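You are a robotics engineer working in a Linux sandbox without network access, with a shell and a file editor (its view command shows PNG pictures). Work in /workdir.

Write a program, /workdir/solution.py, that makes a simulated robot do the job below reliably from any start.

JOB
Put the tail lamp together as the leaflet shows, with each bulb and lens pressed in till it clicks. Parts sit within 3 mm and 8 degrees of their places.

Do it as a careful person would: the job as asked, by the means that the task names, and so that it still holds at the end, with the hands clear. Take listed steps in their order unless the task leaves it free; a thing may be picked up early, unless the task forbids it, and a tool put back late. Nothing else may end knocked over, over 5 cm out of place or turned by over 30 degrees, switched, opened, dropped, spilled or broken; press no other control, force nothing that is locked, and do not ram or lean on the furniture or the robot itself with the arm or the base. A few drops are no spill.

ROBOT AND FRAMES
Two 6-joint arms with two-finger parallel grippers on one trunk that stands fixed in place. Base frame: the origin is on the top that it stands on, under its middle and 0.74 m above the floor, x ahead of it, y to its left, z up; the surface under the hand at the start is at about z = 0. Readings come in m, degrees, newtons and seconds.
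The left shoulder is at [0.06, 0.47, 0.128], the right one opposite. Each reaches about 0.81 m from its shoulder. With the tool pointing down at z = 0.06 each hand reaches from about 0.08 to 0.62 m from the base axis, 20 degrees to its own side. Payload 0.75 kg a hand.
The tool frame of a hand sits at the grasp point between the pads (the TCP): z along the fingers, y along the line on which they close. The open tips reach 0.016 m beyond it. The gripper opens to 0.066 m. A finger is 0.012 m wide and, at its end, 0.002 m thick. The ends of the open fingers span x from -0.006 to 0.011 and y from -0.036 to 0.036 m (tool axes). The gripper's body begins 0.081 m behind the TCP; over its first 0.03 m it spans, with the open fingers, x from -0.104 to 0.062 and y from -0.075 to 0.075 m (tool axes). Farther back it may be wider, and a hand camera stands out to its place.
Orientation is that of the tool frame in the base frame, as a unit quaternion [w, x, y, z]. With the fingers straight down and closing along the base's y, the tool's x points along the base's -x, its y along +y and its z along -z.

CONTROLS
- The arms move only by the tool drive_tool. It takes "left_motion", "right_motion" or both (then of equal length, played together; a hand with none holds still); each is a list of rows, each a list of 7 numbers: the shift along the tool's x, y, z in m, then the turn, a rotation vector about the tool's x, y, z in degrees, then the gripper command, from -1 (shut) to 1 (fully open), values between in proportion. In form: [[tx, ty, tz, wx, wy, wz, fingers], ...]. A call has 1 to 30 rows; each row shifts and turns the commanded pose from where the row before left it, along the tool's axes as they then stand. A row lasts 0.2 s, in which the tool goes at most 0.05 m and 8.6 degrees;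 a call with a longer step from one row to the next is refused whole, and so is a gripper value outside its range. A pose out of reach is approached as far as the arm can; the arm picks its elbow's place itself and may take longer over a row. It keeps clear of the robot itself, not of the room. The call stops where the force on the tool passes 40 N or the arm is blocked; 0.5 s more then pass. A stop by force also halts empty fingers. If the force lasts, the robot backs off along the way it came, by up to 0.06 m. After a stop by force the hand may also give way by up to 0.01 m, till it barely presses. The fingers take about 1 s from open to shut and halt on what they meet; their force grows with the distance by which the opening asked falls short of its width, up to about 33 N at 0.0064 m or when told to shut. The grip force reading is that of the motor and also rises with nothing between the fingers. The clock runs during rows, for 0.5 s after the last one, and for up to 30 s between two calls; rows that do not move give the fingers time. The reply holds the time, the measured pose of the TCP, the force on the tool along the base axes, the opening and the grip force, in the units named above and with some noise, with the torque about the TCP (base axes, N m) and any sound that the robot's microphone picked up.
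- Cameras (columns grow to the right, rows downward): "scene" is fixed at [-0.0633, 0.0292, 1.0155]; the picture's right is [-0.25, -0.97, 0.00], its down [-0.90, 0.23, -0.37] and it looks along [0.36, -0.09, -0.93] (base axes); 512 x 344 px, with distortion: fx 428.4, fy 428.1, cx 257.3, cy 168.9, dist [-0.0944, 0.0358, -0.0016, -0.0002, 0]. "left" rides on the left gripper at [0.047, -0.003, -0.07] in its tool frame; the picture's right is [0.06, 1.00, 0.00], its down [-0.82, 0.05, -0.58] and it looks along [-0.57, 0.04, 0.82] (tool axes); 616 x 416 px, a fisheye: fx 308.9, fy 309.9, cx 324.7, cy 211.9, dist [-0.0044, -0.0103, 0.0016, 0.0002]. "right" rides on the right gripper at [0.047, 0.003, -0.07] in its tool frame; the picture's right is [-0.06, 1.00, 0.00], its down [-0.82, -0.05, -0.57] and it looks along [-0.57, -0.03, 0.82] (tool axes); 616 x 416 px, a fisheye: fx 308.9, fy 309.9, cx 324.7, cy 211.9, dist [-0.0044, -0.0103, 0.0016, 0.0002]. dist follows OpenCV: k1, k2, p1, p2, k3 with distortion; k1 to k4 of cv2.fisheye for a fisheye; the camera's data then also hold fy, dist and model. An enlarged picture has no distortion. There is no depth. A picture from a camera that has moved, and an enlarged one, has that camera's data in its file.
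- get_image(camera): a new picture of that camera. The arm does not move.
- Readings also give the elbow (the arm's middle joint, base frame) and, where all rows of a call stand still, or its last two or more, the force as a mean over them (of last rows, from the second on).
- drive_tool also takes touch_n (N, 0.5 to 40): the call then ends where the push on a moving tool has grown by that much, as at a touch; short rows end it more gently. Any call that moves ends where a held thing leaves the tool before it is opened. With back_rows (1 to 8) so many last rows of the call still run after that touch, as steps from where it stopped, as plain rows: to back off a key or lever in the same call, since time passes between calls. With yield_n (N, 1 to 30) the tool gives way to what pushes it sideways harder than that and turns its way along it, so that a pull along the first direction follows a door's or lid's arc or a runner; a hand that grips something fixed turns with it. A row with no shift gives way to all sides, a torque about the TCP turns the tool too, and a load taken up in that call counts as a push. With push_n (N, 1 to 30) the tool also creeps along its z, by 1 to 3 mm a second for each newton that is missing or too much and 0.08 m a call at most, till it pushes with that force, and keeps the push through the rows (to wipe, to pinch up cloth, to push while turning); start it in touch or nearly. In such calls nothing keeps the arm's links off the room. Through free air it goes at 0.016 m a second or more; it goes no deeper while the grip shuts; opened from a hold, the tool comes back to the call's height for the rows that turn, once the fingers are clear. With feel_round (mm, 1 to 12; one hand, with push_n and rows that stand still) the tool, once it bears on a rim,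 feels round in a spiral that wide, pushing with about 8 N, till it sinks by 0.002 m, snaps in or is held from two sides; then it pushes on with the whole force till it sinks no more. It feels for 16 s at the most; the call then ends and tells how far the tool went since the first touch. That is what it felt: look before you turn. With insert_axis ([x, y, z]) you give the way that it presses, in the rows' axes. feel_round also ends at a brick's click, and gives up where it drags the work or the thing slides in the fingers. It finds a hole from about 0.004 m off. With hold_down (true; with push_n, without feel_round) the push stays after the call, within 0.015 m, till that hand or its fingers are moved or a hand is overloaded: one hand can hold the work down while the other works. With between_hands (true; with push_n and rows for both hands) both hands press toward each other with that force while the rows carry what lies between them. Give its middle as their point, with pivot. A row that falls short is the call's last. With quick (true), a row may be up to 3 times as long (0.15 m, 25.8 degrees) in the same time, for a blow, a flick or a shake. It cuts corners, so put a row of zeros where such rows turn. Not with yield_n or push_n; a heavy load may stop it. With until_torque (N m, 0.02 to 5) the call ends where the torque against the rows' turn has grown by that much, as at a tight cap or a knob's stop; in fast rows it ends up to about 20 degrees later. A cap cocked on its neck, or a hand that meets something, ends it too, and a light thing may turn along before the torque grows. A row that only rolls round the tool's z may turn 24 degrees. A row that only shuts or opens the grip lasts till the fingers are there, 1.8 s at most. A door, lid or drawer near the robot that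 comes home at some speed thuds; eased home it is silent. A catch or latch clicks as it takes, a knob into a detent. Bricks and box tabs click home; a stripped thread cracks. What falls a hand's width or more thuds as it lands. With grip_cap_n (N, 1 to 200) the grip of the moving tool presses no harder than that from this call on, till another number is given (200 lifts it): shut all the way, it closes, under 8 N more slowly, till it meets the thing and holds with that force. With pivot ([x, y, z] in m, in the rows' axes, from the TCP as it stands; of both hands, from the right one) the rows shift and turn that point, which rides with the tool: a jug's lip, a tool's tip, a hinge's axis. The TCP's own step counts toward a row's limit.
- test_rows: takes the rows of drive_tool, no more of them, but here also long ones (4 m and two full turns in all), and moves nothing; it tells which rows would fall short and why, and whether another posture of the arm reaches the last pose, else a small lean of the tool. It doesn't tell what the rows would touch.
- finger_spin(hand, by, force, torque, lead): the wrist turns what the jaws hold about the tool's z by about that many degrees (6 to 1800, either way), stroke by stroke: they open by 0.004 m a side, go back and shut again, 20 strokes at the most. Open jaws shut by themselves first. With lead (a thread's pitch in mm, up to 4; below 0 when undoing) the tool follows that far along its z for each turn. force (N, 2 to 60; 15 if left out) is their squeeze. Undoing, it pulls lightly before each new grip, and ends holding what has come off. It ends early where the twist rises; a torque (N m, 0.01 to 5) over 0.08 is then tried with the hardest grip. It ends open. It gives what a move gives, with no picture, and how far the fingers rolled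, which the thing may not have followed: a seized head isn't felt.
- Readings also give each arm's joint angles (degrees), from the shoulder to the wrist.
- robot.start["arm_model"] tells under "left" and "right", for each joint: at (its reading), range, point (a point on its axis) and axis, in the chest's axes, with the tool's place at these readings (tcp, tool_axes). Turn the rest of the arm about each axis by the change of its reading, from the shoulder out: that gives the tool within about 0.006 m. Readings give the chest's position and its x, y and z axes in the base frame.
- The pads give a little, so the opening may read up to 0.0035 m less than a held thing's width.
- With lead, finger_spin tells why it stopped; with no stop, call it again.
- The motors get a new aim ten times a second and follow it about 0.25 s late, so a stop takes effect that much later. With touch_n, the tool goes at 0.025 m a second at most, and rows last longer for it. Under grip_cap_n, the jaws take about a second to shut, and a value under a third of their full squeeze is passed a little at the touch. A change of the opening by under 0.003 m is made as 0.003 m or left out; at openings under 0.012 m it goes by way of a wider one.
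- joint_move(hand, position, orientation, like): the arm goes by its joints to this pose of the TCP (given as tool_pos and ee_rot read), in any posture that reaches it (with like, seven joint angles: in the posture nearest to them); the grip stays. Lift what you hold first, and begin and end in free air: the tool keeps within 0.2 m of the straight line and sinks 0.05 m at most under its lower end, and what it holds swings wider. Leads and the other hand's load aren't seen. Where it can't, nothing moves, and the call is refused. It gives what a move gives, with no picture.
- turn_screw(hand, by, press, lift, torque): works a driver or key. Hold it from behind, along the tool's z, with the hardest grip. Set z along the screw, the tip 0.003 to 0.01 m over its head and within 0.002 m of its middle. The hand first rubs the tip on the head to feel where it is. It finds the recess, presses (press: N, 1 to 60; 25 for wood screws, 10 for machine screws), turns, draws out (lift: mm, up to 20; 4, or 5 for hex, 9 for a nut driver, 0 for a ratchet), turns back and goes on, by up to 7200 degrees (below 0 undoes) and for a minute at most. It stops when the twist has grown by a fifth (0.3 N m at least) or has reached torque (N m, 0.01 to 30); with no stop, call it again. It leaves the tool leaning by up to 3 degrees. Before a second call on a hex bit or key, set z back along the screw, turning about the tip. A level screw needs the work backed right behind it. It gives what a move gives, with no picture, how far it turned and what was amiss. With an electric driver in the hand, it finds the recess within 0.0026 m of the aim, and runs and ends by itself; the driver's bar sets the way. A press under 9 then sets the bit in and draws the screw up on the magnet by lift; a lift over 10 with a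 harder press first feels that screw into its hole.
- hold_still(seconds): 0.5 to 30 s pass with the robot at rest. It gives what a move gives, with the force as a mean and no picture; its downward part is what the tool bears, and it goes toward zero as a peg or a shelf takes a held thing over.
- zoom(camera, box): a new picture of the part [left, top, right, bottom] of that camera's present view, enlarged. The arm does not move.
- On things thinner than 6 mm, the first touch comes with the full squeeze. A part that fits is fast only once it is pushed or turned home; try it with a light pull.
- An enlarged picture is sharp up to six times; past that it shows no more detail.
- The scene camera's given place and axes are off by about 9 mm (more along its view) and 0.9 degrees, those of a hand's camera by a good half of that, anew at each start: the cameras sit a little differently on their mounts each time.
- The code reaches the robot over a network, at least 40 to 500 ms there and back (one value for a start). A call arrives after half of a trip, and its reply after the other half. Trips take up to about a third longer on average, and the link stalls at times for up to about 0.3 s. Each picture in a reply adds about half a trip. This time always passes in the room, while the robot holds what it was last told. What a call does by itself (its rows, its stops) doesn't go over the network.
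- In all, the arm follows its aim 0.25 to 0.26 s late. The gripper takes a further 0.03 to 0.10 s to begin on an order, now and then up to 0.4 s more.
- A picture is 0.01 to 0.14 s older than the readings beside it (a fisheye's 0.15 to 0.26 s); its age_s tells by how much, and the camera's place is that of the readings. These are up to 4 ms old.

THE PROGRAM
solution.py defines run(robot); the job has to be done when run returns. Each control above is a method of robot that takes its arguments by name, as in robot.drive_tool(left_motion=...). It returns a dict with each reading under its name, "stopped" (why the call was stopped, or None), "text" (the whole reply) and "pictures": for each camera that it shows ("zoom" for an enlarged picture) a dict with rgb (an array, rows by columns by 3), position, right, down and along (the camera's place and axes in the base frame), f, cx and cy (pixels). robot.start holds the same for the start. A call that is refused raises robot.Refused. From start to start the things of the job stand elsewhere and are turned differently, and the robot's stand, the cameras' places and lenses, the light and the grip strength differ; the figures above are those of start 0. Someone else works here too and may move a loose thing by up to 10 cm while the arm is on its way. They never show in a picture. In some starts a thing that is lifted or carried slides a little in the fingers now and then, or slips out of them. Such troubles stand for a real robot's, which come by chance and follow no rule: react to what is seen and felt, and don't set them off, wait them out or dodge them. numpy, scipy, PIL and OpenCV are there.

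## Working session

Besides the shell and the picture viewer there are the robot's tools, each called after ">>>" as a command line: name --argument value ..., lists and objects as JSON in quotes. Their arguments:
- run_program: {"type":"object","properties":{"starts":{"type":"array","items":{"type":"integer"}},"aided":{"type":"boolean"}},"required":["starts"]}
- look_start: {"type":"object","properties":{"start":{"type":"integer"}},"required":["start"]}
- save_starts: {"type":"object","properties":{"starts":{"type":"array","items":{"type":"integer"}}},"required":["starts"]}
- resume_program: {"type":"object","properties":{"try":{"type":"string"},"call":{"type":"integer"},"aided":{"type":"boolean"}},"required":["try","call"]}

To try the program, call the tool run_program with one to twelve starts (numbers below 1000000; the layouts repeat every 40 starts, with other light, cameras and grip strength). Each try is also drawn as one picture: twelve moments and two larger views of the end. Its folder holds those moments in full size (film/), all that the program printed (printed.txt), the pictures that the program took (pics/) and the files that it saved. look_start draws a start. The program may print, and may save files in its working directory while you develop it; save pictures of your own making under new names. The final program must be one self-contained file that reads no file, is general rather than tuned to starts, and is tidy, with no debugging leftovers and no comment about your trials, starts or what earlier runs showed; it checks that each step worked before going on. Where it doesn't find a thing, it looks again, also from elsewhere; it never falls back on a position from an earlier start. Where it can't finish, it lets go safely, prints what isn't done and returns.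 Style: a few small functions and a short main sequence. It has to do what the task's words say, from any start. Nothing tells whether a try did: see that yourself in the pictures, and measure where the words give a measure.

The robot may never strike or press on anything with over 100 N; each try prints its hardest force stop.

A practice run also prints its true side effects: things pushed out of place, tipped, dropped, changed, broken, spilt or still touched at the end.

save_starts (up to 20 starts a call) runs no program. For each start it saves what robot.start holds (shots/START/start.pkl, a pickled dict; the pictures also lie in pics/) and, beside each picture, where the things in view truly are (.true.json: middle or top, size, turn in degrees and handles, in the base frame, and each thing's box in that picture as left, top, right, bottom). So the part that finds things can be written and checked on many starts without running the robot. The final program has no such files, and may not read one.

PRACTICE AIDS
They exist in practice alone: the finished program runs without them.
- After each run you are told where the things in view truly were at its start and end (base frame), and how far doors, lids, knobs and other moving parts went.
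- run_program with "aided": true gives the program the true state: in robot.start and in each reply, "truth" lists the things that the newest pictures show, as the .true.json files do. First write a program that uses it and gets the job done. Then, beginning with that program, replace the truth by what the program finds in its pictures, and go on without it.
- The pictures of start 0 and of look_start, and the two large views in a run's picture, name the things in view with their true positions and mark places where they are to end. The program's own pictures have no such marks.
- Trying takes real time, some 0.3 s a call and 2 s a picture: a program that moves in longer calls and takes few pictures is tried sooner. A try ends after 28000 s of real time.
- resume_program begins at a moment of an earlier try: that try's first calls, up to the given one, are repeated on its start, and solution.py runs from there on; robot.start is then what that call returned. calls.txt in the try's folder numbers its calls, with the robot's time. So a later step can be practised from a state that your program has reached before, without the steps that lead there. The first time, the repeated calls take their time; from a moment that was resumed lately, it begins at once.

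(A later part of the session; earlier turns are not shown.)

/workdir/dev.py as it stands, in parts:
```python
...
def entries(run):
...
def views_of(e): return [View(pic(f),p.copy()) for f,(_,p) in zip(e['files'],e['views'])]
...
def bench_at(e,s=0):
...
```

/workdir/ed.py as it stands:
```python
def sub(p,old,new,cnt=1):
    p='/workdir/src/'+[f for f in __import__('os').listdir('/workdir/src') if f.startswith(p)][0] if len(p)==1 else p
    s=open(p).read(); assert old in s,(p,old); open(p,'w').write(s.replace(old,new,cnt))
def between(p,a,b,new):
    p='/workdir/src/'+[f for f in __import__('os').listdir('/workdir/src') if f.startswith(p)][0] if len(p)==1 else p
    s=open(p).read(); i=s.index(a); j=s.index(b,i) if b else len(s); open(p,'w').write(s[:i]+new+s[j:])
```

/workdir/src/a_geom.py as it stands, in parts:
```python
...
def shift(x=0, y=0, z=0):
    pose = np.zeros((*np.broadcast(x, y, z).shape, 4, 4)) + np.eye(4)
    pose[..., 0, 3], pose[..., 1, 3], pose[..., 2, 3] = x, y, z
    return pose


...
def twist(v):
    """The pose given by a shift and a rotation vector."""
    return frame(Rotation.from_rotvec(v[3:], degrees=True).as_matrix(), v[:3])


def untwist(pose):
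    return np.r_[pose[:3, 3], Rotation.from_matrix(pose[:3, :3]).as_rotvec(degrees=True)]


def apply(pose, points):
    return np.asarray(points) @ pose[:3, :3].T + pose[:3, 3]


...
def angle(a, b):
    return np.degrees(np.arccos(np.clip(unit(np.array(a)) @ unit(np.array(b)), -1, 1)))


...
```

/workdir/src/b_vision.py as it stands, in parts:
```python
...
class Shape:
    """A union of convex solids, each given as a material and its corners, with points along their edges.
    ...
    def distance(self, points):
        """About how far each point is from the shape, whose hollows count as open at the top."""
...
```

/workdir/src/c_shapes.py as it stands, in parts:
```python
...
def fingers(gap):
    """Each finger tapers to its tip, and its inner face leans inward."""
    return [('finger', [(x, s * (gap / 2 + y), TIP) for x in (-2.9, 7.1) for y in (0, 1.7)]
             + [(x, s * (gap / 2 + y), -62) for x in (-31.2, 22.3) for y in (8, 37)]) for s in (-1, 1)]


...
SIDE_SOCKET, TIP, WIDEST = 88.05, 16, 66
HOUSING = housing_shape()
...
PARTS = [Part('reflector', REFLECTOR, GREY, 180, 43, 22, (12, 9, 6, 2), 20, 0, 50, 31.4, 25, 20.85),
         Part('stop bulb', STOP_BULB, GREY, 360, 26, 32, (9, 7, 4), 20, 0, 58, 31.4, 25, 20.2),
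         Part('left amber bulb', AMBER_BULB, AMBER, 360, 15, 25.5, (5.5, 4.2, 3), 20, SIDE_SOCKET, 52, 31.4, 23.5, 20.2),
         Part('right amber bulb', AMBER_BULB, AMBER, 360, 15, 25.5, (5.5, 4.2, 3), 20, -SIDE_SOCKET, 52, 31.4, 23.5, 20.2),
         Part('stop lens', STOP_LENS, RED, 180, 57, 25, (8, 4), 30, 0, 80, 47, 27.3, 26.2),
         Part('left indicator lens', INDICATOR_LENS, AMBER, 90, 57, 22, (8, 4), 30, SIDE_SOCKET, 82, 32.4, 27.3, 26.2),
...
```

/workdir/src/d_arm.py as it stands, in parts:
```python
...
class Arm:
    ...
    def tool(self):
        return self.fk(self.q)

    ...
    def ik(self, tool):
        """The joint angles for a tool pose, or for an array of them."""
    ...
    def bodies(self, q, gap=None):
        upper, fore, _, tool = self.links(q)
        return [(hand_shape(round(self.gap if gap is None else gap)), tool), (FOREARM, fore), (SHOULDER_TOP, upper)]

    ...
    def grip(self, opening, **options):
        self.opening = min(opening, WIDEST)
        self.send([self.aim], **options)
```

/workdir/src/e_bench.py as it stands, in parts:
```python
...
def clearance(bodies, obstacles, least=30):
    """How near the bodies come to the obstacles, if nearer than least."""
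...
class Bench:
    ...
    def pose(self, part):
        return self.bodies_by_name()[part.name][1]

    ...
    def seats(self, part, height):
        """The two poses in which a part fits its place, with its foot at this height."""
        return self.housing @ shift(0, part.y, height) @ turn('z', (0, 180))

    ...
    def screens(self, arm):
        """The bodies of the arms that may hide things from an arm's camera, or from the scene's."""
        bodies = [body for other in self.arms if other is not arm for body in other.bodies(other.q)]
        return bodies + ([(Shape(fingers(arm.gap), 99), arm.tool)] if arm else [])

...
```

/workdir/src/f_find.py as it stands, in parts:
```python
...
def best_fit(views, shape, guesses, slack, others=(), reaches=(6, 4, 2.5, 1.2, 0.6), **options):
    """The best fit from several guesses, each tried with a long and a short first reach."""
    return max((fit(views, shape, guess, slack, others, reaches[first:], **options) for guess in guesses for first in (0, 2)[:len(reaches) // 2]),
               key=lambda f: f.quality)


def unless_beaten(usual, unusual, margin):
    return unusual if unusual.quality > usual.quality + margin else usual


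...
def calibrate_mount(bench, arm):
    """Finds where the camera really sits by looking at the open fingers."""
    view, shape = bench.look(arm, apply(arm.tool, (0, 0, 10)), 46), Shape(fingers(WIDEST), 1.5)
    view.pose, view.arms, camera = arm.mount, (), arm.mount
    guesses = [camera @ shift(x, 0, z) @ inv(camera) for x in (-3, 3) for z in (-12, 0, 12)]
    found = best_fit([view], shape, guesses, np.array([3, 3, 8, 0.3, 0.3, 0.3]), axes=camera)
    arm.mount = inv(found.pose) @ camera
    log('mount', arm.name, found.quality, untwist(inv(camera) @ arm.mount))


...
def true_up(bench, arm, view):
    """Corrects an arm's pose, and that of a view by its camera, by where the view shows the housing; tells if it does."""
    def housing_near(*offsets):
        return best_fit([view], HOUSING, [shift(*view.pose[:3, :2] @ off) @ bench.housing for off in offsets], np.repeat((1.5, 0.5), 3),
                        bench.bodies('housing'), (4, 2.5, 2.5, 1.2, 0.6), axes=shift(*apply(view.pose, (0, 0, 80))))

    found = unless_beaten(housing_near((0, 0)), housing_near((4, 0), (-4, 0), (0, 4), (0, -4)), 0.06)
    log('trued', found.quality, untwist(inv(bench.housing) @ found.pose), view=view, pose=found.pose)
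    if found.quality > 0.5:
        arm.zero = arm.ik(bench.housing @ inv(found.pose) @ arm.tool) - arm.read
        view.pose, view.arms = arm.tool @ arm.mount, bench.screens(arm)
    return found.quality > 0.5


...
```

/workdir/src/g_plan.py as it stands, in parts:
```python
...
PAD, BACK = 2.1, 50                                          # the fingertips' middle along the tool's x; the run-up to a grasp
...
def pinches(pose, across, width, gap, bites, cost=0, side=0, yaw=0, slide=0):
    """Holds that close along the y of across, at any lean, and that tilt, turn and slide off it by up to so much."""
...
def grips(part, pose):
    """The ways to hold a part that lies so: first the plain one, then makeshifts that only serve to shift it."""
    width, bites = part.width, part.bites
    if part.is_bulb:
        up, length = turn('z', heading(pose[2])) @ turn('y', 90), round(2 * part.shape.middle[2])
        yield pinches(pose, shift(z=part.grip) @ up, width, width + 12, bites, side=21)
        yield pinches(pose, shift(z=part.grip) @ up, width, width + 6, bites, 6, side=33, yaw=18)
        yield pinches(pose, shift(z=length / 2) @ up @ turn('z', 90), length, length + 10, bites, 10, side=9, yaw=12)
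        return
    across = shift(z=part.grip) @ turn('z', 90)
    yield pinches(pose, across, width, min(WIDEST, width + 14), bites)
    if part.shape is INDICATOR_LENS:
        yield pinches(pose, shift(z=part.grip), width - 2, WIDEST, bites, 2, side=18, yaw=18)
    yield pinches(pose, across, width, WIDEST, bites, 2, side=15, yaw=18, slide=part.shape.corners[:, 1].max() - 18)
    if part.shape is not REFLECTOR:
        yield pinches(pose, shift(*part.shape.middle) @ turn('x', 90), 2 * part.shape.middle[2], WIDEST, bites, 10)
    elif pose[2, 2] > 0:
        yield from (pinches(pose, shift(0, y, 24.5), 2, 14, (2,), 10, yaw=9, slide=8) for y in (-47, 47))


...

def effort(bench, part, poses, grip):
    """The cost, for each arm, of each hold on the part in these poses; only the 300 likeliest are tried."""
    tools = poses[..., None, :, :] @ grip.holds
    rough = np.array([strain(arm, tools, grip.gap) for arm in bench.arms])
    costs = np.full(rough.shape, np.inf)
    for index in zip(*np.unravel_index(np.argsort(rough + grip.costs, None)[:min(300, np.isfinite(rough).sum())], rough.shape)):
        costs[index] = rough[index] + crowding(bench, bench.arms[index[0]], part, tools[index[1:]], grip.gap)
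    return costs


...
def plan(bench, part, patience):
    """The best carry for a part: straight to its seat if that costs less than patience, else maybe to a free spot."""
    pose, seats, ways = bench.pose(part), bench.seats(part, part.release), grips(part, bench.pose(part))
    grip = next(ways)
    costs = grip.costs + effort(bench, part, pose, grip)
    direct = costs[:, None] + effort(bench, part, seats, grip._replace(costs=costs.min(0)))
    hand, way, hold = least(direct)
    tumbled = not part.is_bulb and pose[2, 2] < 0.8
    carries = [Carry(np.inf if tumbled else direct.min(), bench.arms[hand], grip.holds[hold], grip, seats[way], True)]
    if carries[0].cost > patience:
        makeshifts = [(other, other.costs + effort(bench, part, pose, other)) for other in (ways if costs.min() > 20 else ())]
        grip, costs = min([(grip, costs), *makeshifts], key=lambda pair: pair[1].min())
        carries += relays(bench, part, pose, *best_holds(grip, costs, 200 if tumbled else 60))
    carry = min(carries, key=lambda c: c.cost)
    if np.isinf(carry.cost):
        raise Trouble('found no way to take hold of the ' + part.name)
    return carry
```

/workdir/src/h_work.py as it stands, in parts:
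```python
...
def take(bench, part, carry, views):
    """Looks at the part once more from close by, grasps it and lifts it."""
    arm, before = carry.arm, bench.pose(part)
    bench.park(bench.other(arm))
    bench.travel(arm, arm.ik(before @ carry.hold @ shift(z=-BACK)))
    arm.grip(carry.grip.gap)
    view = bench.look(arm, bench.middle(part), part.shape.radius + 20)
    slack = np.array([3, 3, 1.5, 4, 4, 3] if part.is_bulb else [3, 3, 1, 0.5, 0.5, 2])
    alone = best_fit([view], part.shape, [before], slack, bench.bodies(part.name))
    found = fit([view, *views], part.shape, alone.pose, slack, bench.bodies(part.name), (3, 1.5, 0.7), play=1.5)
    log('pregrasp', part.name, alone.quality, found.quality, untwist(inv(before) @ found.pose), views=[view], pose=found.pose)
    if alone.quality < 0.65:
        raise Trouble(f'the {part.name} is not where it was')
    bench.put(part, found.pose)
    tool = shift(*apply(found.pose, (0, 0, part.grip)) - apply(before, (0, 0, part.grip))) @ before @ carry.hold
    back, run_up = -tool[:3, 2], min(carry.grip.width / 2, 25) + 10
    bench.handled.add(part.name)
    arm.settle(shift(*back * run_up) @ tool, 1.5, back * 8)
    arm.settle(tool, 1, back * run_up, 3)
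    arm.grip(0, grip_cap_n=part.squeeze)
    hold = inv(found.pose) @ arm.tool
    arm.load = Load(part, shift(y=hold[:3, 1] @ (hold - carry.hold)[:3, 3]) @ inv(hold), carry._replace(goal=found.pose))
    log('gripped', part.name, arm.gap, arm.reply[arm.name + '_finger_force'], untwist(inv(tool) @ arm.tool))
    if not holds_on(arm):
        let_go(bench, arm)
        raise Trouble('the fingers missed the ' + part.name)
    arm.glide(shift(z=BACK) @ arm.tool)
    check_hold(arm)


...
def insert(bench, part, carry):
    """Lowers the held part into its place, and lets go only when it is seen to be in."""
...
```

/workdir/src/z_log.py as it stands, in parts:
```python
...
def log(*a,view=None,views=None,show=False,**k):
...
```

```bash
cd /workdir && cat ed.py dev.py mlib.py sm.py lw.sh; echo ----; cat t70.py t72.py t18.py; ls; ls tries | tail -14
```

```text
def sub(p,old,new,cnt=1):
    p='/workdir/src/'+[f for f in __import__('os').listdir('/workdir/src') if f.startswith(p)][0] if len(p)==1 else p
    s=open(p).read(); assert old in s,(p,old); open(p,'w').write(s.replace(old,new,cnt))
def between(p,a,b,new):
    p='/workdir/src/'+[f for f in __import__('os').listdir('/workdir/src') if f.startswith(p)][0] if len(p)==1 else p
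    s=open(p).read(); i=s.index(a); j=s.index(b,i) if b else len(s); open(p,'w').write(s[:i]+new+s[j:])
import glob,json,pickle,os,sys,time
import numpy as np,cv2
from sheet import sheet
def load(*parts):
    ns={}
    for p in parts:
        f=glob.glob(f'/workdir/src/{p}*.py')[0]; exec(compile(open(f).read(),f,'exec'),ns)
    return ns
globals().update(NS:=load(*os.environ.get('PARTS','a b').split()))
np.set_printoptions(precision=2,suppress=True,linewidth=170)
def pic(path):
    p=json.load(open(path[:-4]+'.json')); p['rgb']=cv2.imread(path)[...,2::-1].copy(); return p
def draw(view,shape,pose,others=(),img=None,scale=1,col=(0,255,0),gamma=.75):
    if img is None: img=cv2.resize((255*(view.rgb[...,::-1]/255)**gamma).astype(np.uint8),None,fx=scale,fy=scale,interpolation=cv2.INTER_CUBIC)
    i,s,c=outline(view,shape,pose,others)
    for p,k in zip(view.project(apply(pose,shape.points[i])),c): cv2.circle(img,tuple((((p+.5)*scale-.5)*8).round().astype(int)),8,col if k.any() else (255,0,255),-1,cv2.LINE_AA,3)
    return img
from collections import namedtuple as _nt
_M=_nt('M','index goal normal weight')
def match1(w,S,T,o,reach):
    m=match(w,S,T,o,reach); k=np.arange(len(m.index)),(np.sqrt(m.weight)*np.exp(-2*(m.offset/reach)**2)).argmax(1) if len(m.index) else np.zeros(0,int)
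    return _M(m.index,m.pixels+m.normal*(m.offset[k]/(m.normal**2).sum(1))[:,None],m.normal,m.weight[k])
def with_arms(e):
    arms=[]
    for (q,gap),side in zip(e['arms'],(1,-1)):
        a=Arm.__new__(Arm); a.side=side; a.gap=gap; arms+=a.bodies(q)
    V=views_of(e)
    for v in V: v.arms=arms
    return V
def things_of(e,*but):
    SH={'wall':WALL,'housing':HOUSING,'rack':RACK,'leaflet':LEAFLET,**{p.name:p.shape for p in PARTS}}
    return [(SH[n],T) for n,T in e['things'].items() if n not in but]
def bundle(fn,P,free,groups,rounds,spacing=3,prior=3.):
    """groups: dicts(views=[..], args=[..] per view, pose, prior, slack, others); one pose for each group"""
    for reach in rounds:
        cacheS={}
        def S(arg):
            if arg not in cacheS:
                M=Shape(fn(P,*arg),spacing); V=lambda p:np.vstack([c for _,c in fn(p,*arg)]).astype(float)
                smp=lambda c:c[M.ends[:,0]]*(1-M.shares)+c[M.ends[:,1]]*M.shares
                cacheS[arg]=M,[(smp(V({**P,k:P[k]+.01}))-M.points)/.01 for k in free]
            return cacheS[arg]
        A=np.eye(len(free))/prior**2;b=np.zeros(len(free));qs=[];rs=[];back=[]
        for g in groups:
            args=g.get('args',[()]*len(g['views'])); sl=np.array(g['slack'],float); g.setdefault('v',np.zeros(6)); v=g['v']
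            ax=g.get('axes',g['prior']); mv=lambda v:ax@twist(v*sl)@inv(ax)@g['prior']
            oth=g.get('others',[()]*len(args))
            ms=[match1(w,S(a)[0],mv(v),o,reach) for w,a,o in zip(g['views'],args,oth)]
            res=lambda T,k=None:np.concatenate([((w.project(apply(T,S(a)[0].points[m.index]+(0 if k is None else S(a)[1][k][m.index]*.01)))-m.goal)*m.normal).sum(1) for w,a,m in zip(g['views'],args,ms)])
            wt=np.concatenate([m.weight*min(1,60/(1+len(m.index))) for m in ms])
            for _ in range(3):
                r=res(mv(v)); J=np.array([res(mv(v+e))-r for e in np.eye(6)*1e-5]).T*1e5; k=wt/(1+(r/(.4*reach))**2)**2/(.4*reach)**2
                H=J.T@(J*k[:,None])+np.eye(6); v-=np.linalg.solve(H,J.T@(k*r)+v)
            r=res(mv(v)); g['pose']=mv(v); g['q']=np.mean((abs(r)<.4*reach)&(wt>0)); qs.append(g['q']); rs.append(np.median(abs(r[wt>0])))
            if not free: continue
            K=np.array([res(mv(v),i)-r for i in range(len(free))]).T/.01; Hk=J.T@(K*k[:,None])
            A+=K.T@(K*k[:,None])-Hk.T@np.linalg.solve(H,Hk); b+=K.T@(k*r)-Hk.T@np.linalg.solve(H,J.T@(k*r)+v); back.append((v,np.linalg.solve(H,Hk)))
        dx=-np.linalg.solve(A,b) if free else []
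        for v,B in back: v-=B@dx
        for k,x in zip(free,dx): P[k]=round(float(P[k]+x),3)
    print(reach,'q',round(np.mean(qs),3),'res',round(np.median(rs),3),' '.join(f'{k}={P[k]:.2f}({s:.2f})' for k,s in zip(free,np.sqrt(np.diag(np.linalg.inv(A))))),flush=True)
    return P
def entries(run):
    run=run if run.startswith('/') else '/workdir/runs/'+run
    calls=[int(l.split()[0]) for l in open(run+'/calls.txt') if l.split()[-1]=='zoom']
    files=dict(zip(calls,sorted(glob.glob(run+'/pics/*_zoom.png'),key=lambda p:int(os.path.basename(p).split('_')[0]))))
    f=open(run+'/log.pkl','rb'); L=[]
    try:
        while 1: L.append(pickle.load(f))
    except EOFError: pass
    if isinstance(L[0],list): L=L[0]
    for e in L: e['files']=[files.get(c) for c,_ in e['views']]
    return L
def views_of(e): return [View(pic(f),p.copy()) for f,(_,p) in zip(e['files'],e['views'])]
def closeup(v,S,pose,size=400,margin=8,others=()):
    p=apply(pose,S.middle); c=v.project(p); r=v.scale(p)*(S.radius+margin); k=size/2/r
    M=np.array([[k,0,size/2-c[0]*k],[0,k,size/2-c[1]*k]])
    im=cv2.warpAffine((255*(v.rgb[...,::-1]/255)**.8).astype(np.uint8),M,(size,size),flags=cv2.INTER_CUBIC)
    i,s,ch=outline(v,S,pose,others)
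    for q,kk in zip(v.project(apply(pose,S.points[i])),ch): cv2.circle(im,tuple(((M@np.r_[q,1])*8).round().astype(int)),8,(0,255,0) if kk.any() else (255,0,255),-1,cv2.LINE_AA,3)
    return im
def bench_at(e,s=0):
    class R: pass
    r=R(); r.start=pickle.load(open(f'/workdir/shots/{s}/start.pkl','rb')); b=Bench(r); NS['log']=lambda *a,**k:None
    SH={'wall':WALL,'housing':HOUSING,'rack':RACK,'leaflet':LEAFLET,**{p.name:p.shape for p in PARTS}}
    b.things={n:(SH[n],T) for n,T in e['things'].items()}
    for k,(a,(q,gap)) in enumerate(zip(b.arms,e['arms'])):
        if 'zeros' in e: a.zero=e['zeros'][k]; a.mount=e['mounts'][k]
        a.read=q-a.zero; a.gap=gap; a.adrift=False
    return b
import os; os.environ['PARTS']='a b c d e f g h'; os.environ['OMP_NUM_THREADS']=os.environ['OPENBLAS_NUM_THREADS']='1'
from dev import *
cv2.setNumThreads(1)
NS['log']=lambda *a,**k:None
def cases(run):
    L=entries('/workdir/runs/'+run); T={e['views'][0][0]:e for e in L if e['tag'][0]=='trued'}; plan=None
    for e in L:
        if e['tag'][0]=='plan': plan=e
        if e['tag'][0]=='measured':
            e['raw']=[T[c] for c,_ in e['views']]; e['plan']=plan; e['run']=run; e['part']=[p for p in PARTS if p.name==e['tag'][1]][0]; yield e
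def error(e,pose):
    part=e['part']; H=e['things']['housing']; c=apply(inv(H)@pose,part.shape.middle)
    th=np.r_[np.round((H[:2,3]-(15,30))/50)*50+(15,30),0]
    T=[t for t in e['true'] if part.name.replace('left ','').replace('right ','') in t['name']]
    if not T: return None
    t=min(T,key=lambda t:norm(np.array(t['centre'])*1000-th-c))
    if norm(np.array(t['centre'])*1000-th-c)>15: return None
    yaw=(heading((inv(H)@pose)[:,1])-t['yaw']+90)%180-90
    return np.r_[c-(np.array(t['centre'])*1000-th),yaw,angle(pose[:3,2],(0,0,1))-t['tilt']]
def raw_views(e):
    b=bench_at(e,3); h=b.arms[e['plan']['tag'][2]=='right']; V=[]
    for r,a in zip(e['raw'],(h,b.other(h))):
        S=pickle.load(open(f"runs/{e['run']}/start.pkl",'rb')) if os.path.exists(f"runs/{e['run']}/start.pkl") else b.link.start
        M=inv(frame(Rotation.from_quat([*np.roll(S[a.name+'_ee_rot'],-1)]).as_matrix(),np.array(S[a.name+'_tool_pos'])*1000))@given_pose(S['pictures'][a.name])
        a.read=a.ik(given_pose(pic(r['files'][0]))@inv(M))
    for r,a in zip(e['raw'],(h,b.other(h))):
        v=views_of(r)[0]; v.pose=a.tool@a.mount; o=b.other(a); v.arms=[(Shape(fingers(a.gap),99),a.tool),*o.bodies(o.q)]; V.append(v)
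    return b,V
# short summary of runs: python3 sm.py 027
import sys,glob,re
for d in sorted(glob.glob(f'/workdir/runs/{sys.argv[1]}_*'),key=lambda d:int(d.split('start')[1])):
    out=[];cur=None
    for l in open(d+'/log.txt'):
        w=l.split()
        if len(w)<3 or not w[0].isdigit(): out.append('!'+l.strip()[:80]); continue
        t=w[2]
        if t=='plan':
            m=re.match(r'.* plan (.*) (left|right) (True|False) (\S+) (\S+) (\d+) (\d+)',l); n=''.join(x[0] for x in m[1].split())
            out.append(('| '+n+':' if n!=cur else '')+f"{m[2][0]}{'S' if m[3]=='True' else 'r'}{float(m[4]):.0f}"); cur=n
        elif t=='lowered': out.append('v')
        elif t=='measured': out.append('.')
        elif t=='press' and w[-1]!='0': out.append('P'+w[3])
        elif t=='TROUBLE': out.append(f"[{w[0]} {' '.join(w[3:])[-44:]}]")
        elif t=='DROP': out.append(f"<{w[0]} {' '.join(w[2:])}>")
        elif t=='examined' and float(re.search(r'[a-z] ([\d.]+) ',l)[1])<.72: out.append('x')
        elif t=='spot' and not re.search(r'[a-z] 1 \[',l): out.append('F')
    print(d.split('start')[1],w[1] if len(w)>1 else '',' '.join(out).replace(' .','.').replace(' v','v'))
# usage: lw.sh run from to
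awk -v a=$2 -v b=$3 '$1>=a && $1<=b' runs/$1/log.txt | grep -v " calibrated \|s housing \| mount \|head pan\|stops so far${4:+\|$4}" | sed 's/^\([0-9]*\) [0-9]*s/\1/; s/left \|right //; s/ *\[ */[/g; s/ *\]/]/g' | tr -s ' ' | cut -c1-${W:-190}
----
from mlib import *
from multiprocessing import Pool
def case(run,k):
    f=sorted(glob.glob(run+'/pics/*_zoom.png'),key=lambda p:int(os.path.basename(p).split('_')[0]))[k]
    s=int(run.split('start')[1]); name=('left','right')[k]
    S=pickle.load(open(f'shots/{s}/start.pkl','rb')) if os.path.exists(f'shots/{s}/start.pkl') else None
    if S is None: return None
    class R: start=S
    b=Bench(R); arm=b.arms[k]; P=pic(f); b.look=lambda *a:View(P,arm.tool@arm.mount); return b,arm,P
def one(a):
    c=case(*a)
    if c is None: return None
    b,arm,P=c; camera=arm.mount; L=[]; NS['log']=lambda *x,**k:L.append(x); t=time.time()
    calibrate_mount(b,arm); t=time.time()-t
    view=View(P,camera); shape=Shape(fingers(WIDEST),1.5)
    if os.environ.get('FULL'):
        fits=[fit([view],shape,camera@shift(x,y,z)@inv(camera),np.array([3,3,8,.3,.3,.3]),(),(4,2.5,1.2,.6),axes=camera) for x in (-6,0,6) for y in (-6,0,6) for z in (-16,-8,0,8,16)]
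        f=max(fits,key=lambda f:f.quality); best=f.quality,untwist(inv(camera)@inv(f.pose)@camera)
    else: best=None
    return a,L[-1][2:],best,t
if __name__=='__main__':
    A=[(run,k) for g in sys.argv[1].split(',') for run in sorted(glob.glob('runs/'+g)) for k in (0,1)]
    with Pool(2) as p: R=[r for r in p.map(one,A,1) if r]
    if os.environ.get('FULL'): pickle.dump({r[0]:r[2] for r in R},open('/tmp/mounts.pkl','wb'))
    B=pickle.load(open('/tmp/mounts.pkl','rb'))
    for a,(q,x),_,t in R:
        bq,bx=B[a]
        if norm(x[:3]-bx[:3])>1.5 or q<.85: print(a[0][5:],a[1],round(q,2),x.round(1),'best',round(bq,2),bx.round(1))
    print(len(R),'t',np.mean([r[3] for r in R]),'sd',np.std([b[1] for b in B.values()],0),'max',np.abs([b[1] for b in B.values()]).max(0))
from mlib import *
from multiprocessing import Pool
# how much better can the housing fit of recorded true_ups get with a wide search?
E=[]
for run in sorted(glob.glob('runs/'+sys.argv[1])):
    L=entries(run[5:]); seen=set()
    for k,e in enumerate(L):
        if e['tag'][0]=='trued':
            key=tuple(e['views'][0][1][:3,3]//25)
            if key in seen: continue
            seen.add(key); e['run']=run[9:]; e['next']=next(x for x in L[k:] if x['tag'][0] in('measured','in place'))['tag'][:2]; E.append(e)
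def one(n):
    e=E[n]; b=bench_at(e,3); v=views_of(e)[0]; arm=min(b.arms,key=lambda a:norm((a.tool@a.mount-v.pose)[:3,3])); v.arms=b.screens(arm)
    if e['tag'][1]>.72: return None
    ax=shift(*apply(v.pose,(0,0,80))); rng=np.random.default_rng(1)
    G=[ax@twist(rng.normal(0,[3,3,3,1,1,1]))@inv(ax)@b.housing for _ in range(12)]+[e['pose']]
    f=best_fit([v],HOUSING,G,np.repeat((3,1),3),b.bodies('housing'),(4,2.5,2.5,1.2,.6),axes=ax)
    p=(0,0,30); return e['run'],e['line'].split()[0],e['next'],arm.name,round(e['tag'][1],2),round(f.quality,2),(apply(f.pose,p)-apply(e['pose'],p)).round(1),untwist(inv(e['pose'])@f.pose)[3:].round(1)
with Pool(2) as p: R=p.map(one,range(len(E)),1)
print(len(E),np.percentile([e['tag'][1] for e in E],(5,25,50,75)))
for r in R:
    if r and r[5]>r[4]+.04: print(*r)
import os; os.environ['PARTS']='a b c d e f g'
from dev import *
exec(open('layouts.py').read())
NS['log']=lambda *a,**k:None
class R: pass
if not os.path.exists('fix.pkl'):
    F={}
    for s in range(40):
        p=pickle.load(open(f'shots/{s}/start.pkl','rb'))['pictures']['scene']; v=View(p,given_pose(p))
        H=levelled(find_fixture(v,HOUSING,shift(260,0),150,range(-9,10,3),LOOSE,2.5).pose)
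        g=search(v,RACK,turned(shift(200,250),(-3,0,3)),130,2.5)[0]; F[s]=H,g.pose; print(s,H[:2,3],round(heading(H[:,0]),1),g.pose[:2,3],round(float(g.quality),2))
    pickle.dump(F,open('fix.pkl','wb'))
F=pickle.load(open('fix.pkl','rb'))
for s in map(int,sys.argv[1:]):
    r=R(); r.start=pickle.load(open(f'shots/{s}/start.pkl','rb')); b=Bench(r)
    b.things=true_things(layout(s)); b.things['housing']=HOUSING,F[s][0]; b.things['rack']=RACK,F[s][1]; b.things['wall']=WALL,shift(b.things['leaflet'][1][0,3]+90)
    t0=time.time(); out=[]
    for part in PARTS:
        if part.name not in b.things: continue
        o=[]
        for k in range(3):
            try: c=plan(b,part,30+25*k)
            except Trouble as e: o.append(str(e)[9:20]); break
            lean=lambda T:round(angle(T[:3,2],(0,0,-1)))
            o.append(f"""{c.arm.name[0]}{"" if c.grip.gap in (27,38,57) or c.is_seat else "["+str(c.grip.gap)+"]"}{lean(b.pose(part)@c.hold)}>{lean(c.goal@c.hold)}:{c.cost:.0f}""")
            b.put(part,c.goal)
            if c.is_seat: break
            b.put(part,shift(z=(part.width/2 if part.is_bulb else part.shape.middle[2])-b.middle(part)[2])@c.goal)
        b.put(part,b.seats(part,part.seat)[0]); out.append(' '.join(o))
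    print(s,' | '.join(out),round(time.time()-t0),flush=True)
a.txt
b.txt
ba.py
build.sh
cal2.pkl
dev.py
devlib.py
ed.py
exp.py
exp2.py
exp3.py
exp4.py
exp_land.py
exp_reach.py
fix.pkl
hmodel.py
land.pkl
layouts.py
lg.sh
lw.sh
mlib.py
moves.pkl
old
parts.pkl
pics
replay.py
runs
sheet.py
shots
sm.py
solution.py
src
start0
t10.py
t11.py
t12.py
t13.py
t14.py
t15.py
t16.py
t17.py
t18.py
t19.py
t20.py
t21.py
t22.py
t23.py
t24.py
t25.py
t26.py
t27.py
t28.py
t29.py
t30.py
t31.py
t32.py
t33.py
t34.py
t35.py
t36.py
t37.py
t38.py
t39.py
t40.py
t41.py
t42.py
t43.py
t44.py
t45.py
t46.py
t47.py
t48.py
t49.py
t50.py
t51.py
t52.py
t53.py
t54.py
t55.py
t56.py
t57.py
t58.py
t59.py
t60.py
t61.py
t62.py
t63.py
t64.py
t65.py
t66.py
t67.py
t68.py
t69.py
t70.py
t71.py
t72.py
t8.py
t9.py
tr.pkl
v
vis.pyls: cannot access 'tries': No such file or directory
```

```bash
cd /workdir && python3 - <<'E'
from ed import *
sub('f',"""    guesses = [camera @ shift(x, 0, z) @ inv(camera) for x in (-3, 3) for z in (-12, 0, 12)]""",
"""    guesses = [camera @ shift(*off) @ inv(camera) for off in product((-6, 0, 6), (-6, 0, 6), (-14, 0, 14))]""")
E
cat t70.py >/dev/null; time python3 t70.py '034_*' ; python3 sm.py 034 | grep "^3[458] "; cat t68.py
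```

```text
034_start34 1 0.81 [-0.2  0.6  1.6 -0.4 -0.2 -0.2] best 0.81 [-0.2  0.6  1.6 -0.4 -0.2 -0.2]
034_start36 0 0.84 [2.6 1.4 8.9 0.2 0.5 0.2] best 0.84 [2.6 1.3 9.  0.1 0.5 0.2]
034_start38 0 0.8 [-8.1  1.8  5.9 -0.1  0.1  0.4] best 0.8 [-8.   1.8  5.9 -0.1  0.   0.4]
24 t 4.010239024957021 sd [3.29 2.97 6.46 0.17 0.24 0.24] max [ 8.05  7.14 17.63  0.44  0.53  0.49]
34 1956s x | r:lS2...v. | sb:lS20...v. P20 | lab:lr198 [207 left amber bulb something is in the way] lS196 [221 left amber bulb something is in the way] lr207 [235 left amber bulb something is in the way] lr214 [249 left amber bulb something is in the way] lr212 [262 ; the commanded pose is now the measured one] rS215 [280 left amber bulb something is in the way] lr204 lS17....v..v....v... [391 ft amber bulb sits too far askew in the hand] lS17......v. P4 | rab:rr39 lr40 lS16...v. P20 | sl:rS0...v. P28 | lil:rS2......v. P20 | ril:rS2....v. P28
35 844s | r:lS2....v. | sb:lS21...v. P20 | lab:lr38 [187 ; the commanded pose is now the measured one] lr48 [201 ; the commanded pose is now the measured one] lr60 [216 ; the commanded pose is now the measured one] lr81 [230 ; the commanded pose is now the measured one] lr94 [243 ; the commanded pose is now the measured one] lr99 [258 ; the commanded pose is now the measured one] lr124 [273 ; the commanded pose is now the measured one] lr131 [287 ; the commanded pose is now the measured one] lr152 [300 ; the commanded pose is now the measured one] lr167 [315 ; the commanded pose is now the measured one] lr176 [330 ; the commanded pose is now the measured one] lr199 [344 ; the commanded pose is now the measured one]
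38 1193s | r:lS2...v. | sb:lS21...v. P16 | lab:lr47 lS18...v. P16 | rab:lS23......v. P16 | sl:rS0......v. [363 stop lens the stop lens did not snap in] F lS0...v. P24 | lil:rS4....v. P20 | ril:rS0....v. P20
from mlib import *
# close-ups of entries: run:call:tag ...
ims=[]
for a in sys.argv[1:]:
    run,call,tag=a.split(':')
    for e in entries(run):
        if e['line'].split()[0]==call and e['tag'][0].startswith(tag):
            part=[p for p in PARTS if p.name==e['tag'][1]][0]
            for v in views_of(e): ims.append(closeup(v,part.shape,e['pose'],450,int(os.environ.get('M',20)))); cv2.putText(ims[-1],a[9:],(5,20),0,.6,(255,255,255),2)
while len(ims)%4: ims.append(0*ims[0])
cv2.imwrite('v/a.png',np.vstack([np.hstack(ims[i:i+4]) for i in range(0,len(ims),4)]))
real	0m49.315s
user	1m25.402s
sys	0m10.879s
```

```bash
cd /workdir && cat > t73.py <<'E'
from mlib import *
from multiprocessing import Pool
# replay plans: python3 t73.py '034_*' [filter]
E=[]
for g in sys.argv[1].split(','):
  for run in sorted(glob.glob('runs/'+g)):
    prev=None
    for e in entries(run[5:]):
        if e['tag'][0]=='plan':
            if e['tag'][1]!=prev or os.environ.get('ALL'):
                if len(sys.argv)<3 or sys.argv[2] in e['tag'][1]: e['run']=run[5:]; E.append(e)
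            prev=e['tag'][1]
def lateral(b,part,tool,gap):
    P=Shape(fingers(gap),2).points; P=apply(tool,P[(P[:,2]>-10)&(P[:,2]<TIP-2.5)])
    return min(s.distance(apply(inv(T),P)).min() for s,T in b.bodies(part.name))
def one(n):
    e=E[n]; b=bench_at(e,3); part=[p for p in PARTS if p.name==e['tag'][1]][0]; t=time.time()
    try: c=plan(b,part,30)
    except Trouble as x: return e['run'],str(x)
    t=time.time()-t; tool=b.pose(part)@c.hold; lean=lambda T:round(angle(T[:3,2],(0,0,-1)))
    room=clearance(c.arm.bodies(c.arm.ik(tool),c.grip.gap),b.bodies(part.name))
    return f"{e['run'][2:].replace('_start',':')} {e['line'].split()[0]} {part.name[:12]:12} was {e['tag'][2][0]}{'rS'[int(e['tag'][3])]}{e['tag'][4]:.0f} now {c.arm.name[0]}{'rS'[int(c.is_seat)]}{c.cost:.0f} gap {c.grip.gap} lean {lean(tool)}>{lean(c.goal@c.hold)} at {apply(c.hold,(PAD,0,TIP)).round(0)} room {room:.1f} lat {lateral(b,part,tool,c.grip.gap):.1f} {t:.0f}s"
with Pool(2) as p:
    for r in p.imap(one,range(len(E))): print(r,flush=True)
E
time python3 t73.py '034_*' bulb
```

```text
4:10 133 stop bulb    was lS27 now lS27 gap 38 lean 45>45 at [-0. -3. 29.] room 7.2 lat 63.8 1s
4:10 184 left amber b was lr38 now lr38 gap 48 lean 0>0 at [-0. -5. 19.] room 3.3 lat 2.6 6s
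4:10 257 right amber  was lr30 now lr30 gap 27 lean 0>0 at [ 0.  5. 26.] room 27.9 lat 38.6 4s
4:14 129 stop bulb    was lr25 now lr25 gap 38 lean 0>0 at [ 0. -7. 32.] room 30.0 lat 63.8 8s
4:14 203 left amber b was lS20 now lS20 gap 27 lean 45>45 at [-0. -3. 23.] room 12.7 lat 21.3 1s
4:14 249 right amber  was lr30 now lr30 gap 27 lean 0>0 at [ 0. -5. 26.] room 21.5 lat 21.1 3s
4:21 160 stop bulb    was lS19 now lS19 gap 38 lean 35>55 at [ 0.  3. 30.] room 8.2 lat 12.5 2s
4:21 212 left amber b was lr43 now lr43 gap 27 lean 19>16 at [-3.  5. 24.] room 0.9 lat -0.1 5s
4:21 289 right amber  was lS27 now lS27 gap 27 lean 35>55 at [-1. -2. 24.] room 2.4 lat 2.4 1s
4:26 154 stop bulb    was lr46 now lr46 gap 56 lean 35>15 at [ 5. -7. 23.] room 24.9 lat 40.1 7s
4:32 136 stop bulb    was lr44 now lr44 gap 38 lean 20>16 at [ 1. -4. 33.] room 29.2 lat 41.4 5s
4:32 220 left amber b was lS19 now lS19 gap 27 lean 30>60 at [-2. -3. 23.] room 1.7 lat 1.4 0s
4:32 267 right amber  was lS21 now lS21 gap 27 lean 50>40 at [-0. -3. 22.] room 30.0 lat 66.9 1s
4:33 139 stop bulb    was lr24 now lr24 gap 38 lean 0>0 at [-0.  7. 32.] room 30.0 lat 39.6 8s
4:33 211 left amber b was lS22 now lS22 gap 27 lean 20>70 at [ 0. -4. 24.] room 30.0 lat 46.1 1s
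4:33 257 right amber  was lr42 now lr42 gap 48 lean 5>15 at [-5.  2. 19.] room 4.2 lat 4.1 6s
4:34 145 stop bulb    was lS20 now lS20 gap 38 lean 35>55 at [-0. -3. 30.] room 6.1 lat 59.3 1s
4:34 199 left amber b was lr198 now lr198 gap 21 lean 15>15 at [ 0. -4. 27.] room -0.3 lat -2.1 8s
4:34 476 right amber  was rr39 now lr31 gap 27 lean 11>20 at [-1. -5. 27.] room 3.5 lat 3.4 5s
4:35 130 stop bulb    was lS21 now lS21 gap 38 lean 26>65 at [ 0. -6. 29.] room 11.1 lat 8.6 2s
4:35 181 left amber b was lr38 now lr38 gap 27 lean 1>0 at [-0. -5. 26.] room 1.1 lat -1.0 5s
4:36 125 stop bulb    was lS19 now lS19 gap 38 lean 35>55 at [-0. -3. 30.] room 8.2 lat 68.2 2s
4:36 182 left amber b was lr30 now lr30 gap 27 lean 5>5 at [-0. -5. 26.] room 18.7 lat 17.6 4s
4:36 259 right amber  was lS21 now lS21 gap 27 lean 40>50 at [-0.  3. 23.] room 3.1 lat 39.5 1s
4:37 129 stop bulb    was lS28 now lS28 gap 38 lean 46>45 at [-5. -2. 27.] room 14.4 lat 17.7 1s
4:37 196 left amber b was lr31 now lr31 gap 27 lean 5>5 at [-0. -5. 26.] room 22.9 lat 21.6 4s
4:37 273 right amber  was rS25 now rS25 gap 27 lean 25>65 at [-1.  4. 24.] room 3.5 lat 12.5 1s
4:38 122 stop bulb    was lS21 now lS21 gap 38 lean 50>40 at [ 0.  3. 29.] room 19.8 lat 22.6 2s
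4:38 167 left amber b was lr47 now lr47 gap 48 lean 25>25 at [ 2. -4. 19.] room 21.0 lat 98.9 4s
4:38 236 right amber  was lS23 now lS23 gap 27 lean 40>50 at [-0.  2. 24.] room 30.0 lat 47.7 0s
4:39 122 stop bulb    was lr25 now lr25 gap 38 lean 0>0 at [ 0.  7. 32.] room 11.0 lat 33.7 7s
4:39 194 left amber b was lr42 now lr42 gap 27 lean 14>6 at [ 1.  4. 26.] room 27.3 lat 36.3 3s
4:39 269 right amber  was rS24 now rS24 gap 27 lean 25>70 at [-2.  5. 24.] room 4.6 lat 5.7 2s
real	0m55.108s
user	1m45.293s
sys	0m2.235s
```

```bash
cd /workdir && python3 - <<'E'
from ed import *
sub('g','''def effort(bench, part, poses, grip):''','''def with_tightness(bench, part, grip):
    """The grip with each hold made dearer by how little room its open fingers have beside other things."""
    points = Shape(fingers(grip.gap), 4).points
    points = bench.pose(part) @ grip.holds @ np.insert(points[abs(points[:, 2] - 2) < 12], 3, 1, 1).T
    room = np.full(len(points), 5.0)
    for shape, pose in bench.bodies(part.name):
        if clearance([(part.shape, bench.pose(part))], [(shape, pose)]) < 30:
            local = apply(inv(pose), np.hstack(points)[:3].T)
            room = np.minimum(room, shape.distance(local).reshape(len(room), -1).min(1))
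    return grip._replace(costs=grip.costs + 2 * (5 - room) ** 2)


def effort(bench, part, poses, grip):''')
sub('g','''    pose, seats, ways = bench.pose(part), bench.seats(part, part.release), grips(part, bench.pose(part))
''','''    pose, seats = bench.pose(part), bench.seats(part, part.release)
    ways = (with_tightness(bench, part, grip) for grip in grips(part, pose))
''')
sub('g','costs.min() > 20','costs.min() > 12')
sub('g','''        yield pinches(pose, shift(z=part.grip) @ up, width, width + 6, bites, 6, side=33, yaw=18)''',
'''        yield pinches(pose, shift(z=part.grip - 3) @ up, width, width + 6, bites, 6, side=33, yaw=18, slide=5.5)''')
E
time python3 t73.py '034_*' bulb | grep -v "room [23]..... lat [2-9][0-9]"
```

```text
4:10 133 stop bulb    was lS27 now lS27 gap 38 lean 45>45 at [-0. -3. 29.] room 7.2 lat 63.8 1s
4:10 184 left amber b was lr38 now lr39 gap 48 lean 0>0 at [-0. -4. 19.] room 5.2 lat 4.2 6s
4:10 257 right amber  was lr30 now lr30 gap 27 lean 0>0 at [ 0.  5. 26.] room 27.9 lat 38.6 4s
4:14 129 stop bulb    was lr25 now lr25 gap 38 lean 0>0 at [ 0. -7. 32.] room 30.0 lat 63.8 7s
4:14 203 left amber b was lS20 now lS20 gap 27 lean 45>45 at [-0. -3. 23.] room 12.7 lat 21.3 1s
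4:14 249 right amber  was lr30 now lr30 gap 27 lean 0>0 at [ 0. -5. 26.] room 21.5 lat 21.1 3s
4:21 160 stop bulb    was lS19 now lS19 gap 38 lean 35>55 at [ 0.  3. 30.] room 8.2 lat 12.5 2s
4:21 212 left amber b was lr43 now lr45 gap 21 lean 1>20 at [-3.  3. 17.] room 3.6 lat 4.0 7s
4:21 289 right amber  was lS27 now lr28 gap 27 lean 0>0 at [-1. -5. 26.] room 7.9 lat 8.0 4s
4:26 154 stop bulb    was lr46 now lr46 gap 56 lean 35>15 at [ 5. -7. 23.] room 24.9 lat 40.1 7s
4:32 136 stop bulb    was lr44 now lr40 gap 56 lean 20>20 at [ 2. -7. 23.] room 29.0 lat 37.2 9s
4:32 220 left amber b was lS19 now lS27 gap 27 lean 21>70 at [-1. -3. 24.] room 5.9 lat 4.0 0s
4:32 267 right amber  was lS21 now lS21 gap 27 lean 50>40 at [-0. -3. 22.] room 30.0 lat 66.9 1s
4:33 139 stop bulb    was lr24 now lr24 gap 38 lean 0>0 at [-0.  7. 32.] room 30.0 lat 39.6 8s
4:33 211 left amber b was lS22 now lS22 gap 27 lean 20>70 at [ 0. -4. 24.] room 30.0 lat 46.1 1s
4:33 257 right amber  was lr42 now lr41 gap 48 lean 0>20 at [-4.  1. 19.] room 6.1 lat 4.9 5s
4:34 145 stop bulb    was lS20 now lS20 gap 38 lean 35>55 at [-0. -3. 30.] room 6.1 lat 59.3 1s
4:34 199 left amber b was lr198 now lr49 gap 21 lean 24>24 at [-1. -3. 18.] room 2.7 lat 4.5 8s
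4:34 476 right amber  was rr39 now lr33 gap 27 lean 16>15 at [-1. -4. 27.] room 3.7 lat 3.8 4s
4:35 130 stop bulb    was lS21 now lS21 gap 38 lean 26>65 at [ 0. -6. 29.] room 11.1 lat 8.6 2s
4:35 181 left amber b was lr38 now lr48 gap 21 lean 1>0 at [-0. -3. 22.] room 4.3 lat 3.4 8s
4:36 125 stop bulb    was lS19 now lS19 gap 38 lean 35>55 at [-0. -3. 30.] room 8.2 lat 68.2 2s
4:36 182 left amber b was lr30 now lr30 gap 27 lean 5>5 at [-0. -5. 26.] room 18.7 lat 17.6 4s
4:36 259 right amber  was lS21 now lS21 gap 27 lean 40>50 at [-0.  3. 23.] room 3.1 lat 39.5 1s
4:37 129 stop bulb    was lS28 now lS28 gap 38 lean 46>45 at [-5. -2. 27.] room 14.4 lat 17.7 1s
4:37 196 left amber b was lr31 now lr31 gap 27 lean 5>5 at [-0. -5. 26.] room 22.9 lat 21.6 4s
4:37 273 right amber  was rS25 now rS25 gap 27 lean 25>65 at [-1.  4. 24.] room 3.5 lat 12.5 1s
4:38 122 stop bulb    was lS21 now lS21 gap 38 lean 50>40 at [ 0.  3. 29.] room 19.8 lat 22.6 2s
4:38 167 left amber b was lr47 now lr47 gap 48 lean 25>25 at [ 2. -4. 19.] room 21.0 lat 98.9 5s
4:38 236 right amber  was lS23 now lS23 gap 27 lean 40>50 at [-0.  2. 24.] room 30.0 lat 47.7 0s
4:39 122 stop bulb    was lr25 now lr25 gap 38 lean 0>0 at [ 0.  7. 32.] room 11.0 lat 33.7 8s
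4:39 194 left amber b was lr42 now lr42 gap 27 lean 14>6 at [ 1.  4. 26.] room 27.3 lat 36.3 5s
4:39 269 right amber  was rS24 now rS24 gap 27 lean 25>70 at [-2.  5. 24.] room 4.6 lat 5.7 2s
real	1m1.990s
user	1m56.851s
sys	0m2.949s
```

```bash
cd /workdir && sed -i 's/back, run_up = -tool\[:3, 2\], min(carry.grip.width \/ 2, 25) + 10/back = -tool[:3, 2]/; s/arm.settle(shift(\*back \* run_up) @ tool, 1.5, back \* 8)/arm.settle(shift(*back * 35) @ tool, 1.5, back * 8)/; s/arm.settle(tool, 1, back \* run_up, 3)/arm.settle(tool, 1, back * 35, 3)/' src/h_work.py && grep -n "back" src/h_work.py; time python3 t72.py '034_*'; W=200 sh lw.sh 034_start38 290 365 "told\|press"
```

```text
5:Load = namedtuple('Load', 'part pose source')                # what a hand holds, its pose on the tool, and the carry back
18:    """Opens the fingers and draws them back; on a bulb they open only a little, lest they wedge in the reflector."""
41:    back = -tool[:3, 2]
43:    arm.settle(shift(*back * 35) @ tool, 1.5, back * 8)
44:    arm.settle(tool, 1, back * 35, 3)
279 [0.66 0.77 0.82 0.86]
start14 457 ('measured', 'right indicator lens') left 0.63 0.77 [-2.8 -2.5 -4.3] [-0.7  0.2  0.3]
start26 132 ('measured', 'reflector') right 0.39 0.45 [-7.6 -2.9 -0.4] [-0.   1.1  1.5]
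start34 548 ('measured', 'right amber bulb') right 0.57 0.75 [-2.  -0.5  1.3] [ 0.4 -0.7 -0.1]
start34 646 ('measured', 'left indicator lens') left 0.67 0.72 [0.3 0.4 1. ] [ 0.  -0.7 -0.1]
start38 315 ('measured', 'stop lens') left 0.59 0.67 [ 0.6 -3.3 -1. ] [ 0.2 -0.3 -0. ]
start38 435 ('measured', 'left indicator lens') left 0.36 0.41 [-1.  -0.3  0.3] [-0.5 -0.  -0.4]
301 spot stop lens 1[(0.93, 3)]
302 examined stop lens 0.95 0.1[335.5 -299.9 25.5][-0. -0. 1.] TRUE[341. -298. 23.] 74.0 0[0.0, 0.046]
302 plan stop lens True 0.15 57 5 5[265.7 27.7 27.3]
305 pregrasp stop lens 0.94 0.94[-0.2 1.3 -0.1 -0.2 0.1 -0.]
309 gripped stop lens 56.1 32.9[-0.3 -0.4 0.6 0. -0.3 -0.2]
315 trued 0.59[1.8 0.6 1. -0.2 -0.3 0.4]
315 knocked 0.7 0.68
315 measured stop lens 0.7[-0.6 -0.3 0.8 0. 0. -0.][-2.4 -1.2 98.5 -0.6 0.3 -0.] TRUE[264. 29. 120.] -90.0 0[0.097, 0.144]
318 trued 0.61[-0.2 -0.2 0. 0. -0. -0.1]
318 knocked 0.68 0.74
318 measured stop lens 0.68[-0.2 -0.6 -0. 0. -0. -0.][-1.3 -1.4 79.6 -0.4 -0.1 0.2] TRUE[265. 29. 101.] -90.0 0[0.078, 0.125]
324 trued 0.64[0.4 0.1 0.1 0. -0. 0.]
324 knocked 0.69 0.7
324 measured stop lens 0.69[0.2 -1. -0.5 0. 0. -0.][0.1 -1.2 49.9 -0.1 -0.1 -0.1] TRUE[266. 31. 72.] -90.0 0[0.049, 0.095]
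330 trued 0.65[-0.2 0.2 -0. 0.1 0. 0.]
330 knocked 0.71 0.66
330 measured stop lens 0.71[0.2 -0. -0.3 0. 0. -0.][0.9 1.4 53.3 0.3 -0.3 -0.4] TRUE[266. 34. 76.] -90.0 1[0.052, 0.1]
336 trued 0.61[0.2 0.1 -0.2 0. 0. 0.1]
336 knocked 0.61 0.7
336 measured stop lens 0.7[1.1 -1.8 -3.9 0. -0.4 -0.2][1.3 -1.2 47.6 0. -0.6 -0.2] TRUE[266. 33. 71.] -90.0 0[0.048, 0.095]
342 trued 0.63[-0.1 -0. 0.1 -0. 0. -0.]
342 knocked 0.68 0.71
342 measured stop lens 0.68[0.3 -1. -0.8 -0. 0. -0.][1.6 -0.6 49.7 0.2 0.1 -0.] TRUE[266. 34. 74.] -90.0 1[0.05, 0.097]
343 lowered[1.0, 1.6, 4.2][1.9 -0.6 2.3]
345 trued 0.67[0.1 0.2 -0.2 0.1 0. 0.]
345 knocked 0.66 0.72
345 measured stop lens 0.66[0.6 -0.6 -0.2 0. -0. -0.][2.5 -1.1 29.4 0.2 0. -0.2] TRUE[266. 35. 54.] -90.0 2[0.029, 0.079]
350 trued 0.8[-0. -0.1 -0. 0. 0.1 0.]
350 in place stop lens 0.63[1.5 0.4 -0. 1.6 0.4 0.1] TRUE[265. 34. 52.] -90.0 3[0.026, 0.078]
363 TROUBLE stop lens the stop lens did not snap in
real	1m0.607s
user	1m52.746s
sys	0m4.041s
```

```bash
cd /workdir && python3 - <<'E'
from ed import *
between('f','''    def housing_near(*offsets):''','''    log('trued',''','''    axes = shift(*apply(view.pose, (0, 0, 80)))

    def housing_near(offsets, slack):
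        return best_fit([view], HOUSING, [axes @ twist(off * slack) @ inv(axes) @ bench.housing for off in offsets], slack,
                        bench.bodies('housing'), (4, 2.5, 2.5, 1.2, 0.6), axes=axes)

    found = housing_near([0], np.repeat((1.5, 0.5), 3))
    if found.quality < 0.8:
        found = unless_beaten(found, housing_near(bench.random.normal(0, 1, (12, 6)), np.repeat((3, 1), 3)), 0.05)
''')
E
cat > t74.py <<'E'
from mlib import *
from multiprocessing import Pool
# replay true_up on recorded views
E=[]
for g in sys.argv[1].split(','):
  for run in sorted(glob.glob('runs/'+g)):
    L=entries(run[5:]); seen=set()
    for k,e in enumerate(L):
        if e['tag'][0]=='trued':
            key=tuple(e['views'][0][1][:3,3]//25)
            if key in seen: continue
            seen.add(key); e['run']=run[7:]; e['next']=next(x for x in L[k:] if x['tag'][0] in('measured','in place'))['tag'][:2]; E.append(e)
def one(n):
    e=E[n]; b=bench_at(e,3); v=views_of(e)[0]; arm=min(b.arms,key=lambda a:norm((a.tool@a.mount-v.pose)[:3,3])); v.arms=b.screens(arm)
    L=[]; NS['log']=lambda *x,**k:L.append((x,k)); t=time.time(); true_up(b,arm,v); q,pose=L[-1][0][1],L[-1][1]['pose']
    p=(0,0,30); return e['run'],e['line'].split()[0],e['next'],arm.name,round(e['tag'][1],2),round(q,2),(apply(pose,p)-apply(e['pose'],p)).round(1),untwist(inv(e['pose'])@pose)[3:].round(1),round(time.time()-t,1)
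with Pool(2) as p: R=p.map(one,range(len(E)),1)
print(len(E),np.percentile([r[4] for r in R],(5,25,50,75)),np.percentile([r[5] for r in R],(5,25,50,75)),np.mean([r[-1] for r in R]))
for r in R:
    if abs(r[5]-r[4])>.03: print(*r)
E
time python3 t74.py '034_*'
```

```text
279 [0.66 0.77 0.82 0.86] [0.67 0.78 0.82 0.86] 1.4444444444444442
4_start14 216 ('measured', 'left amber bulb') left 0.73 0.81 [0.3 0.7 0.9] [-0.6  1.2  0.2] 3.6
4_start14 219 ('measured', 'left amber bulb') left 0.76 0.86 [-0.1 -0.1 -0.1] [ 0.6 -0.4 -0.1] 3.0
4_start14 457 ('measured', 'right indicator lens') left 0.63 0.77 [-3.6 -3.5 -6.3] [-1.1 -0.5  0.3] 3.4
4_start34 333 ('measured', 'left amber bulb') left 0.7 0.75 [-0.1  0.1 -0. ] [ 0.7 -0.2 -0.1] 3.6
4_start34 548 ('measured', 'right amber bulb') right 0.57 0.74 [-2.3 -0.3  0.8] [ 0.2 -0.5 -0.1] 3.4
4_start35 156 ('measured', 'stop bulb') left 0.79 0.92 [-0.1  4.4 -0.1] [ 0.1 -0.1 -0.2] 2.5
4_start38 315 ('measured', 'stop lens') left 0.59 0.68 [ 0.2 -2.7 -0.5] [ 0.3 -0.1  0.2] 3.4
real	3m26.269s
user	6m32.184s
sys	0m13.141s
```

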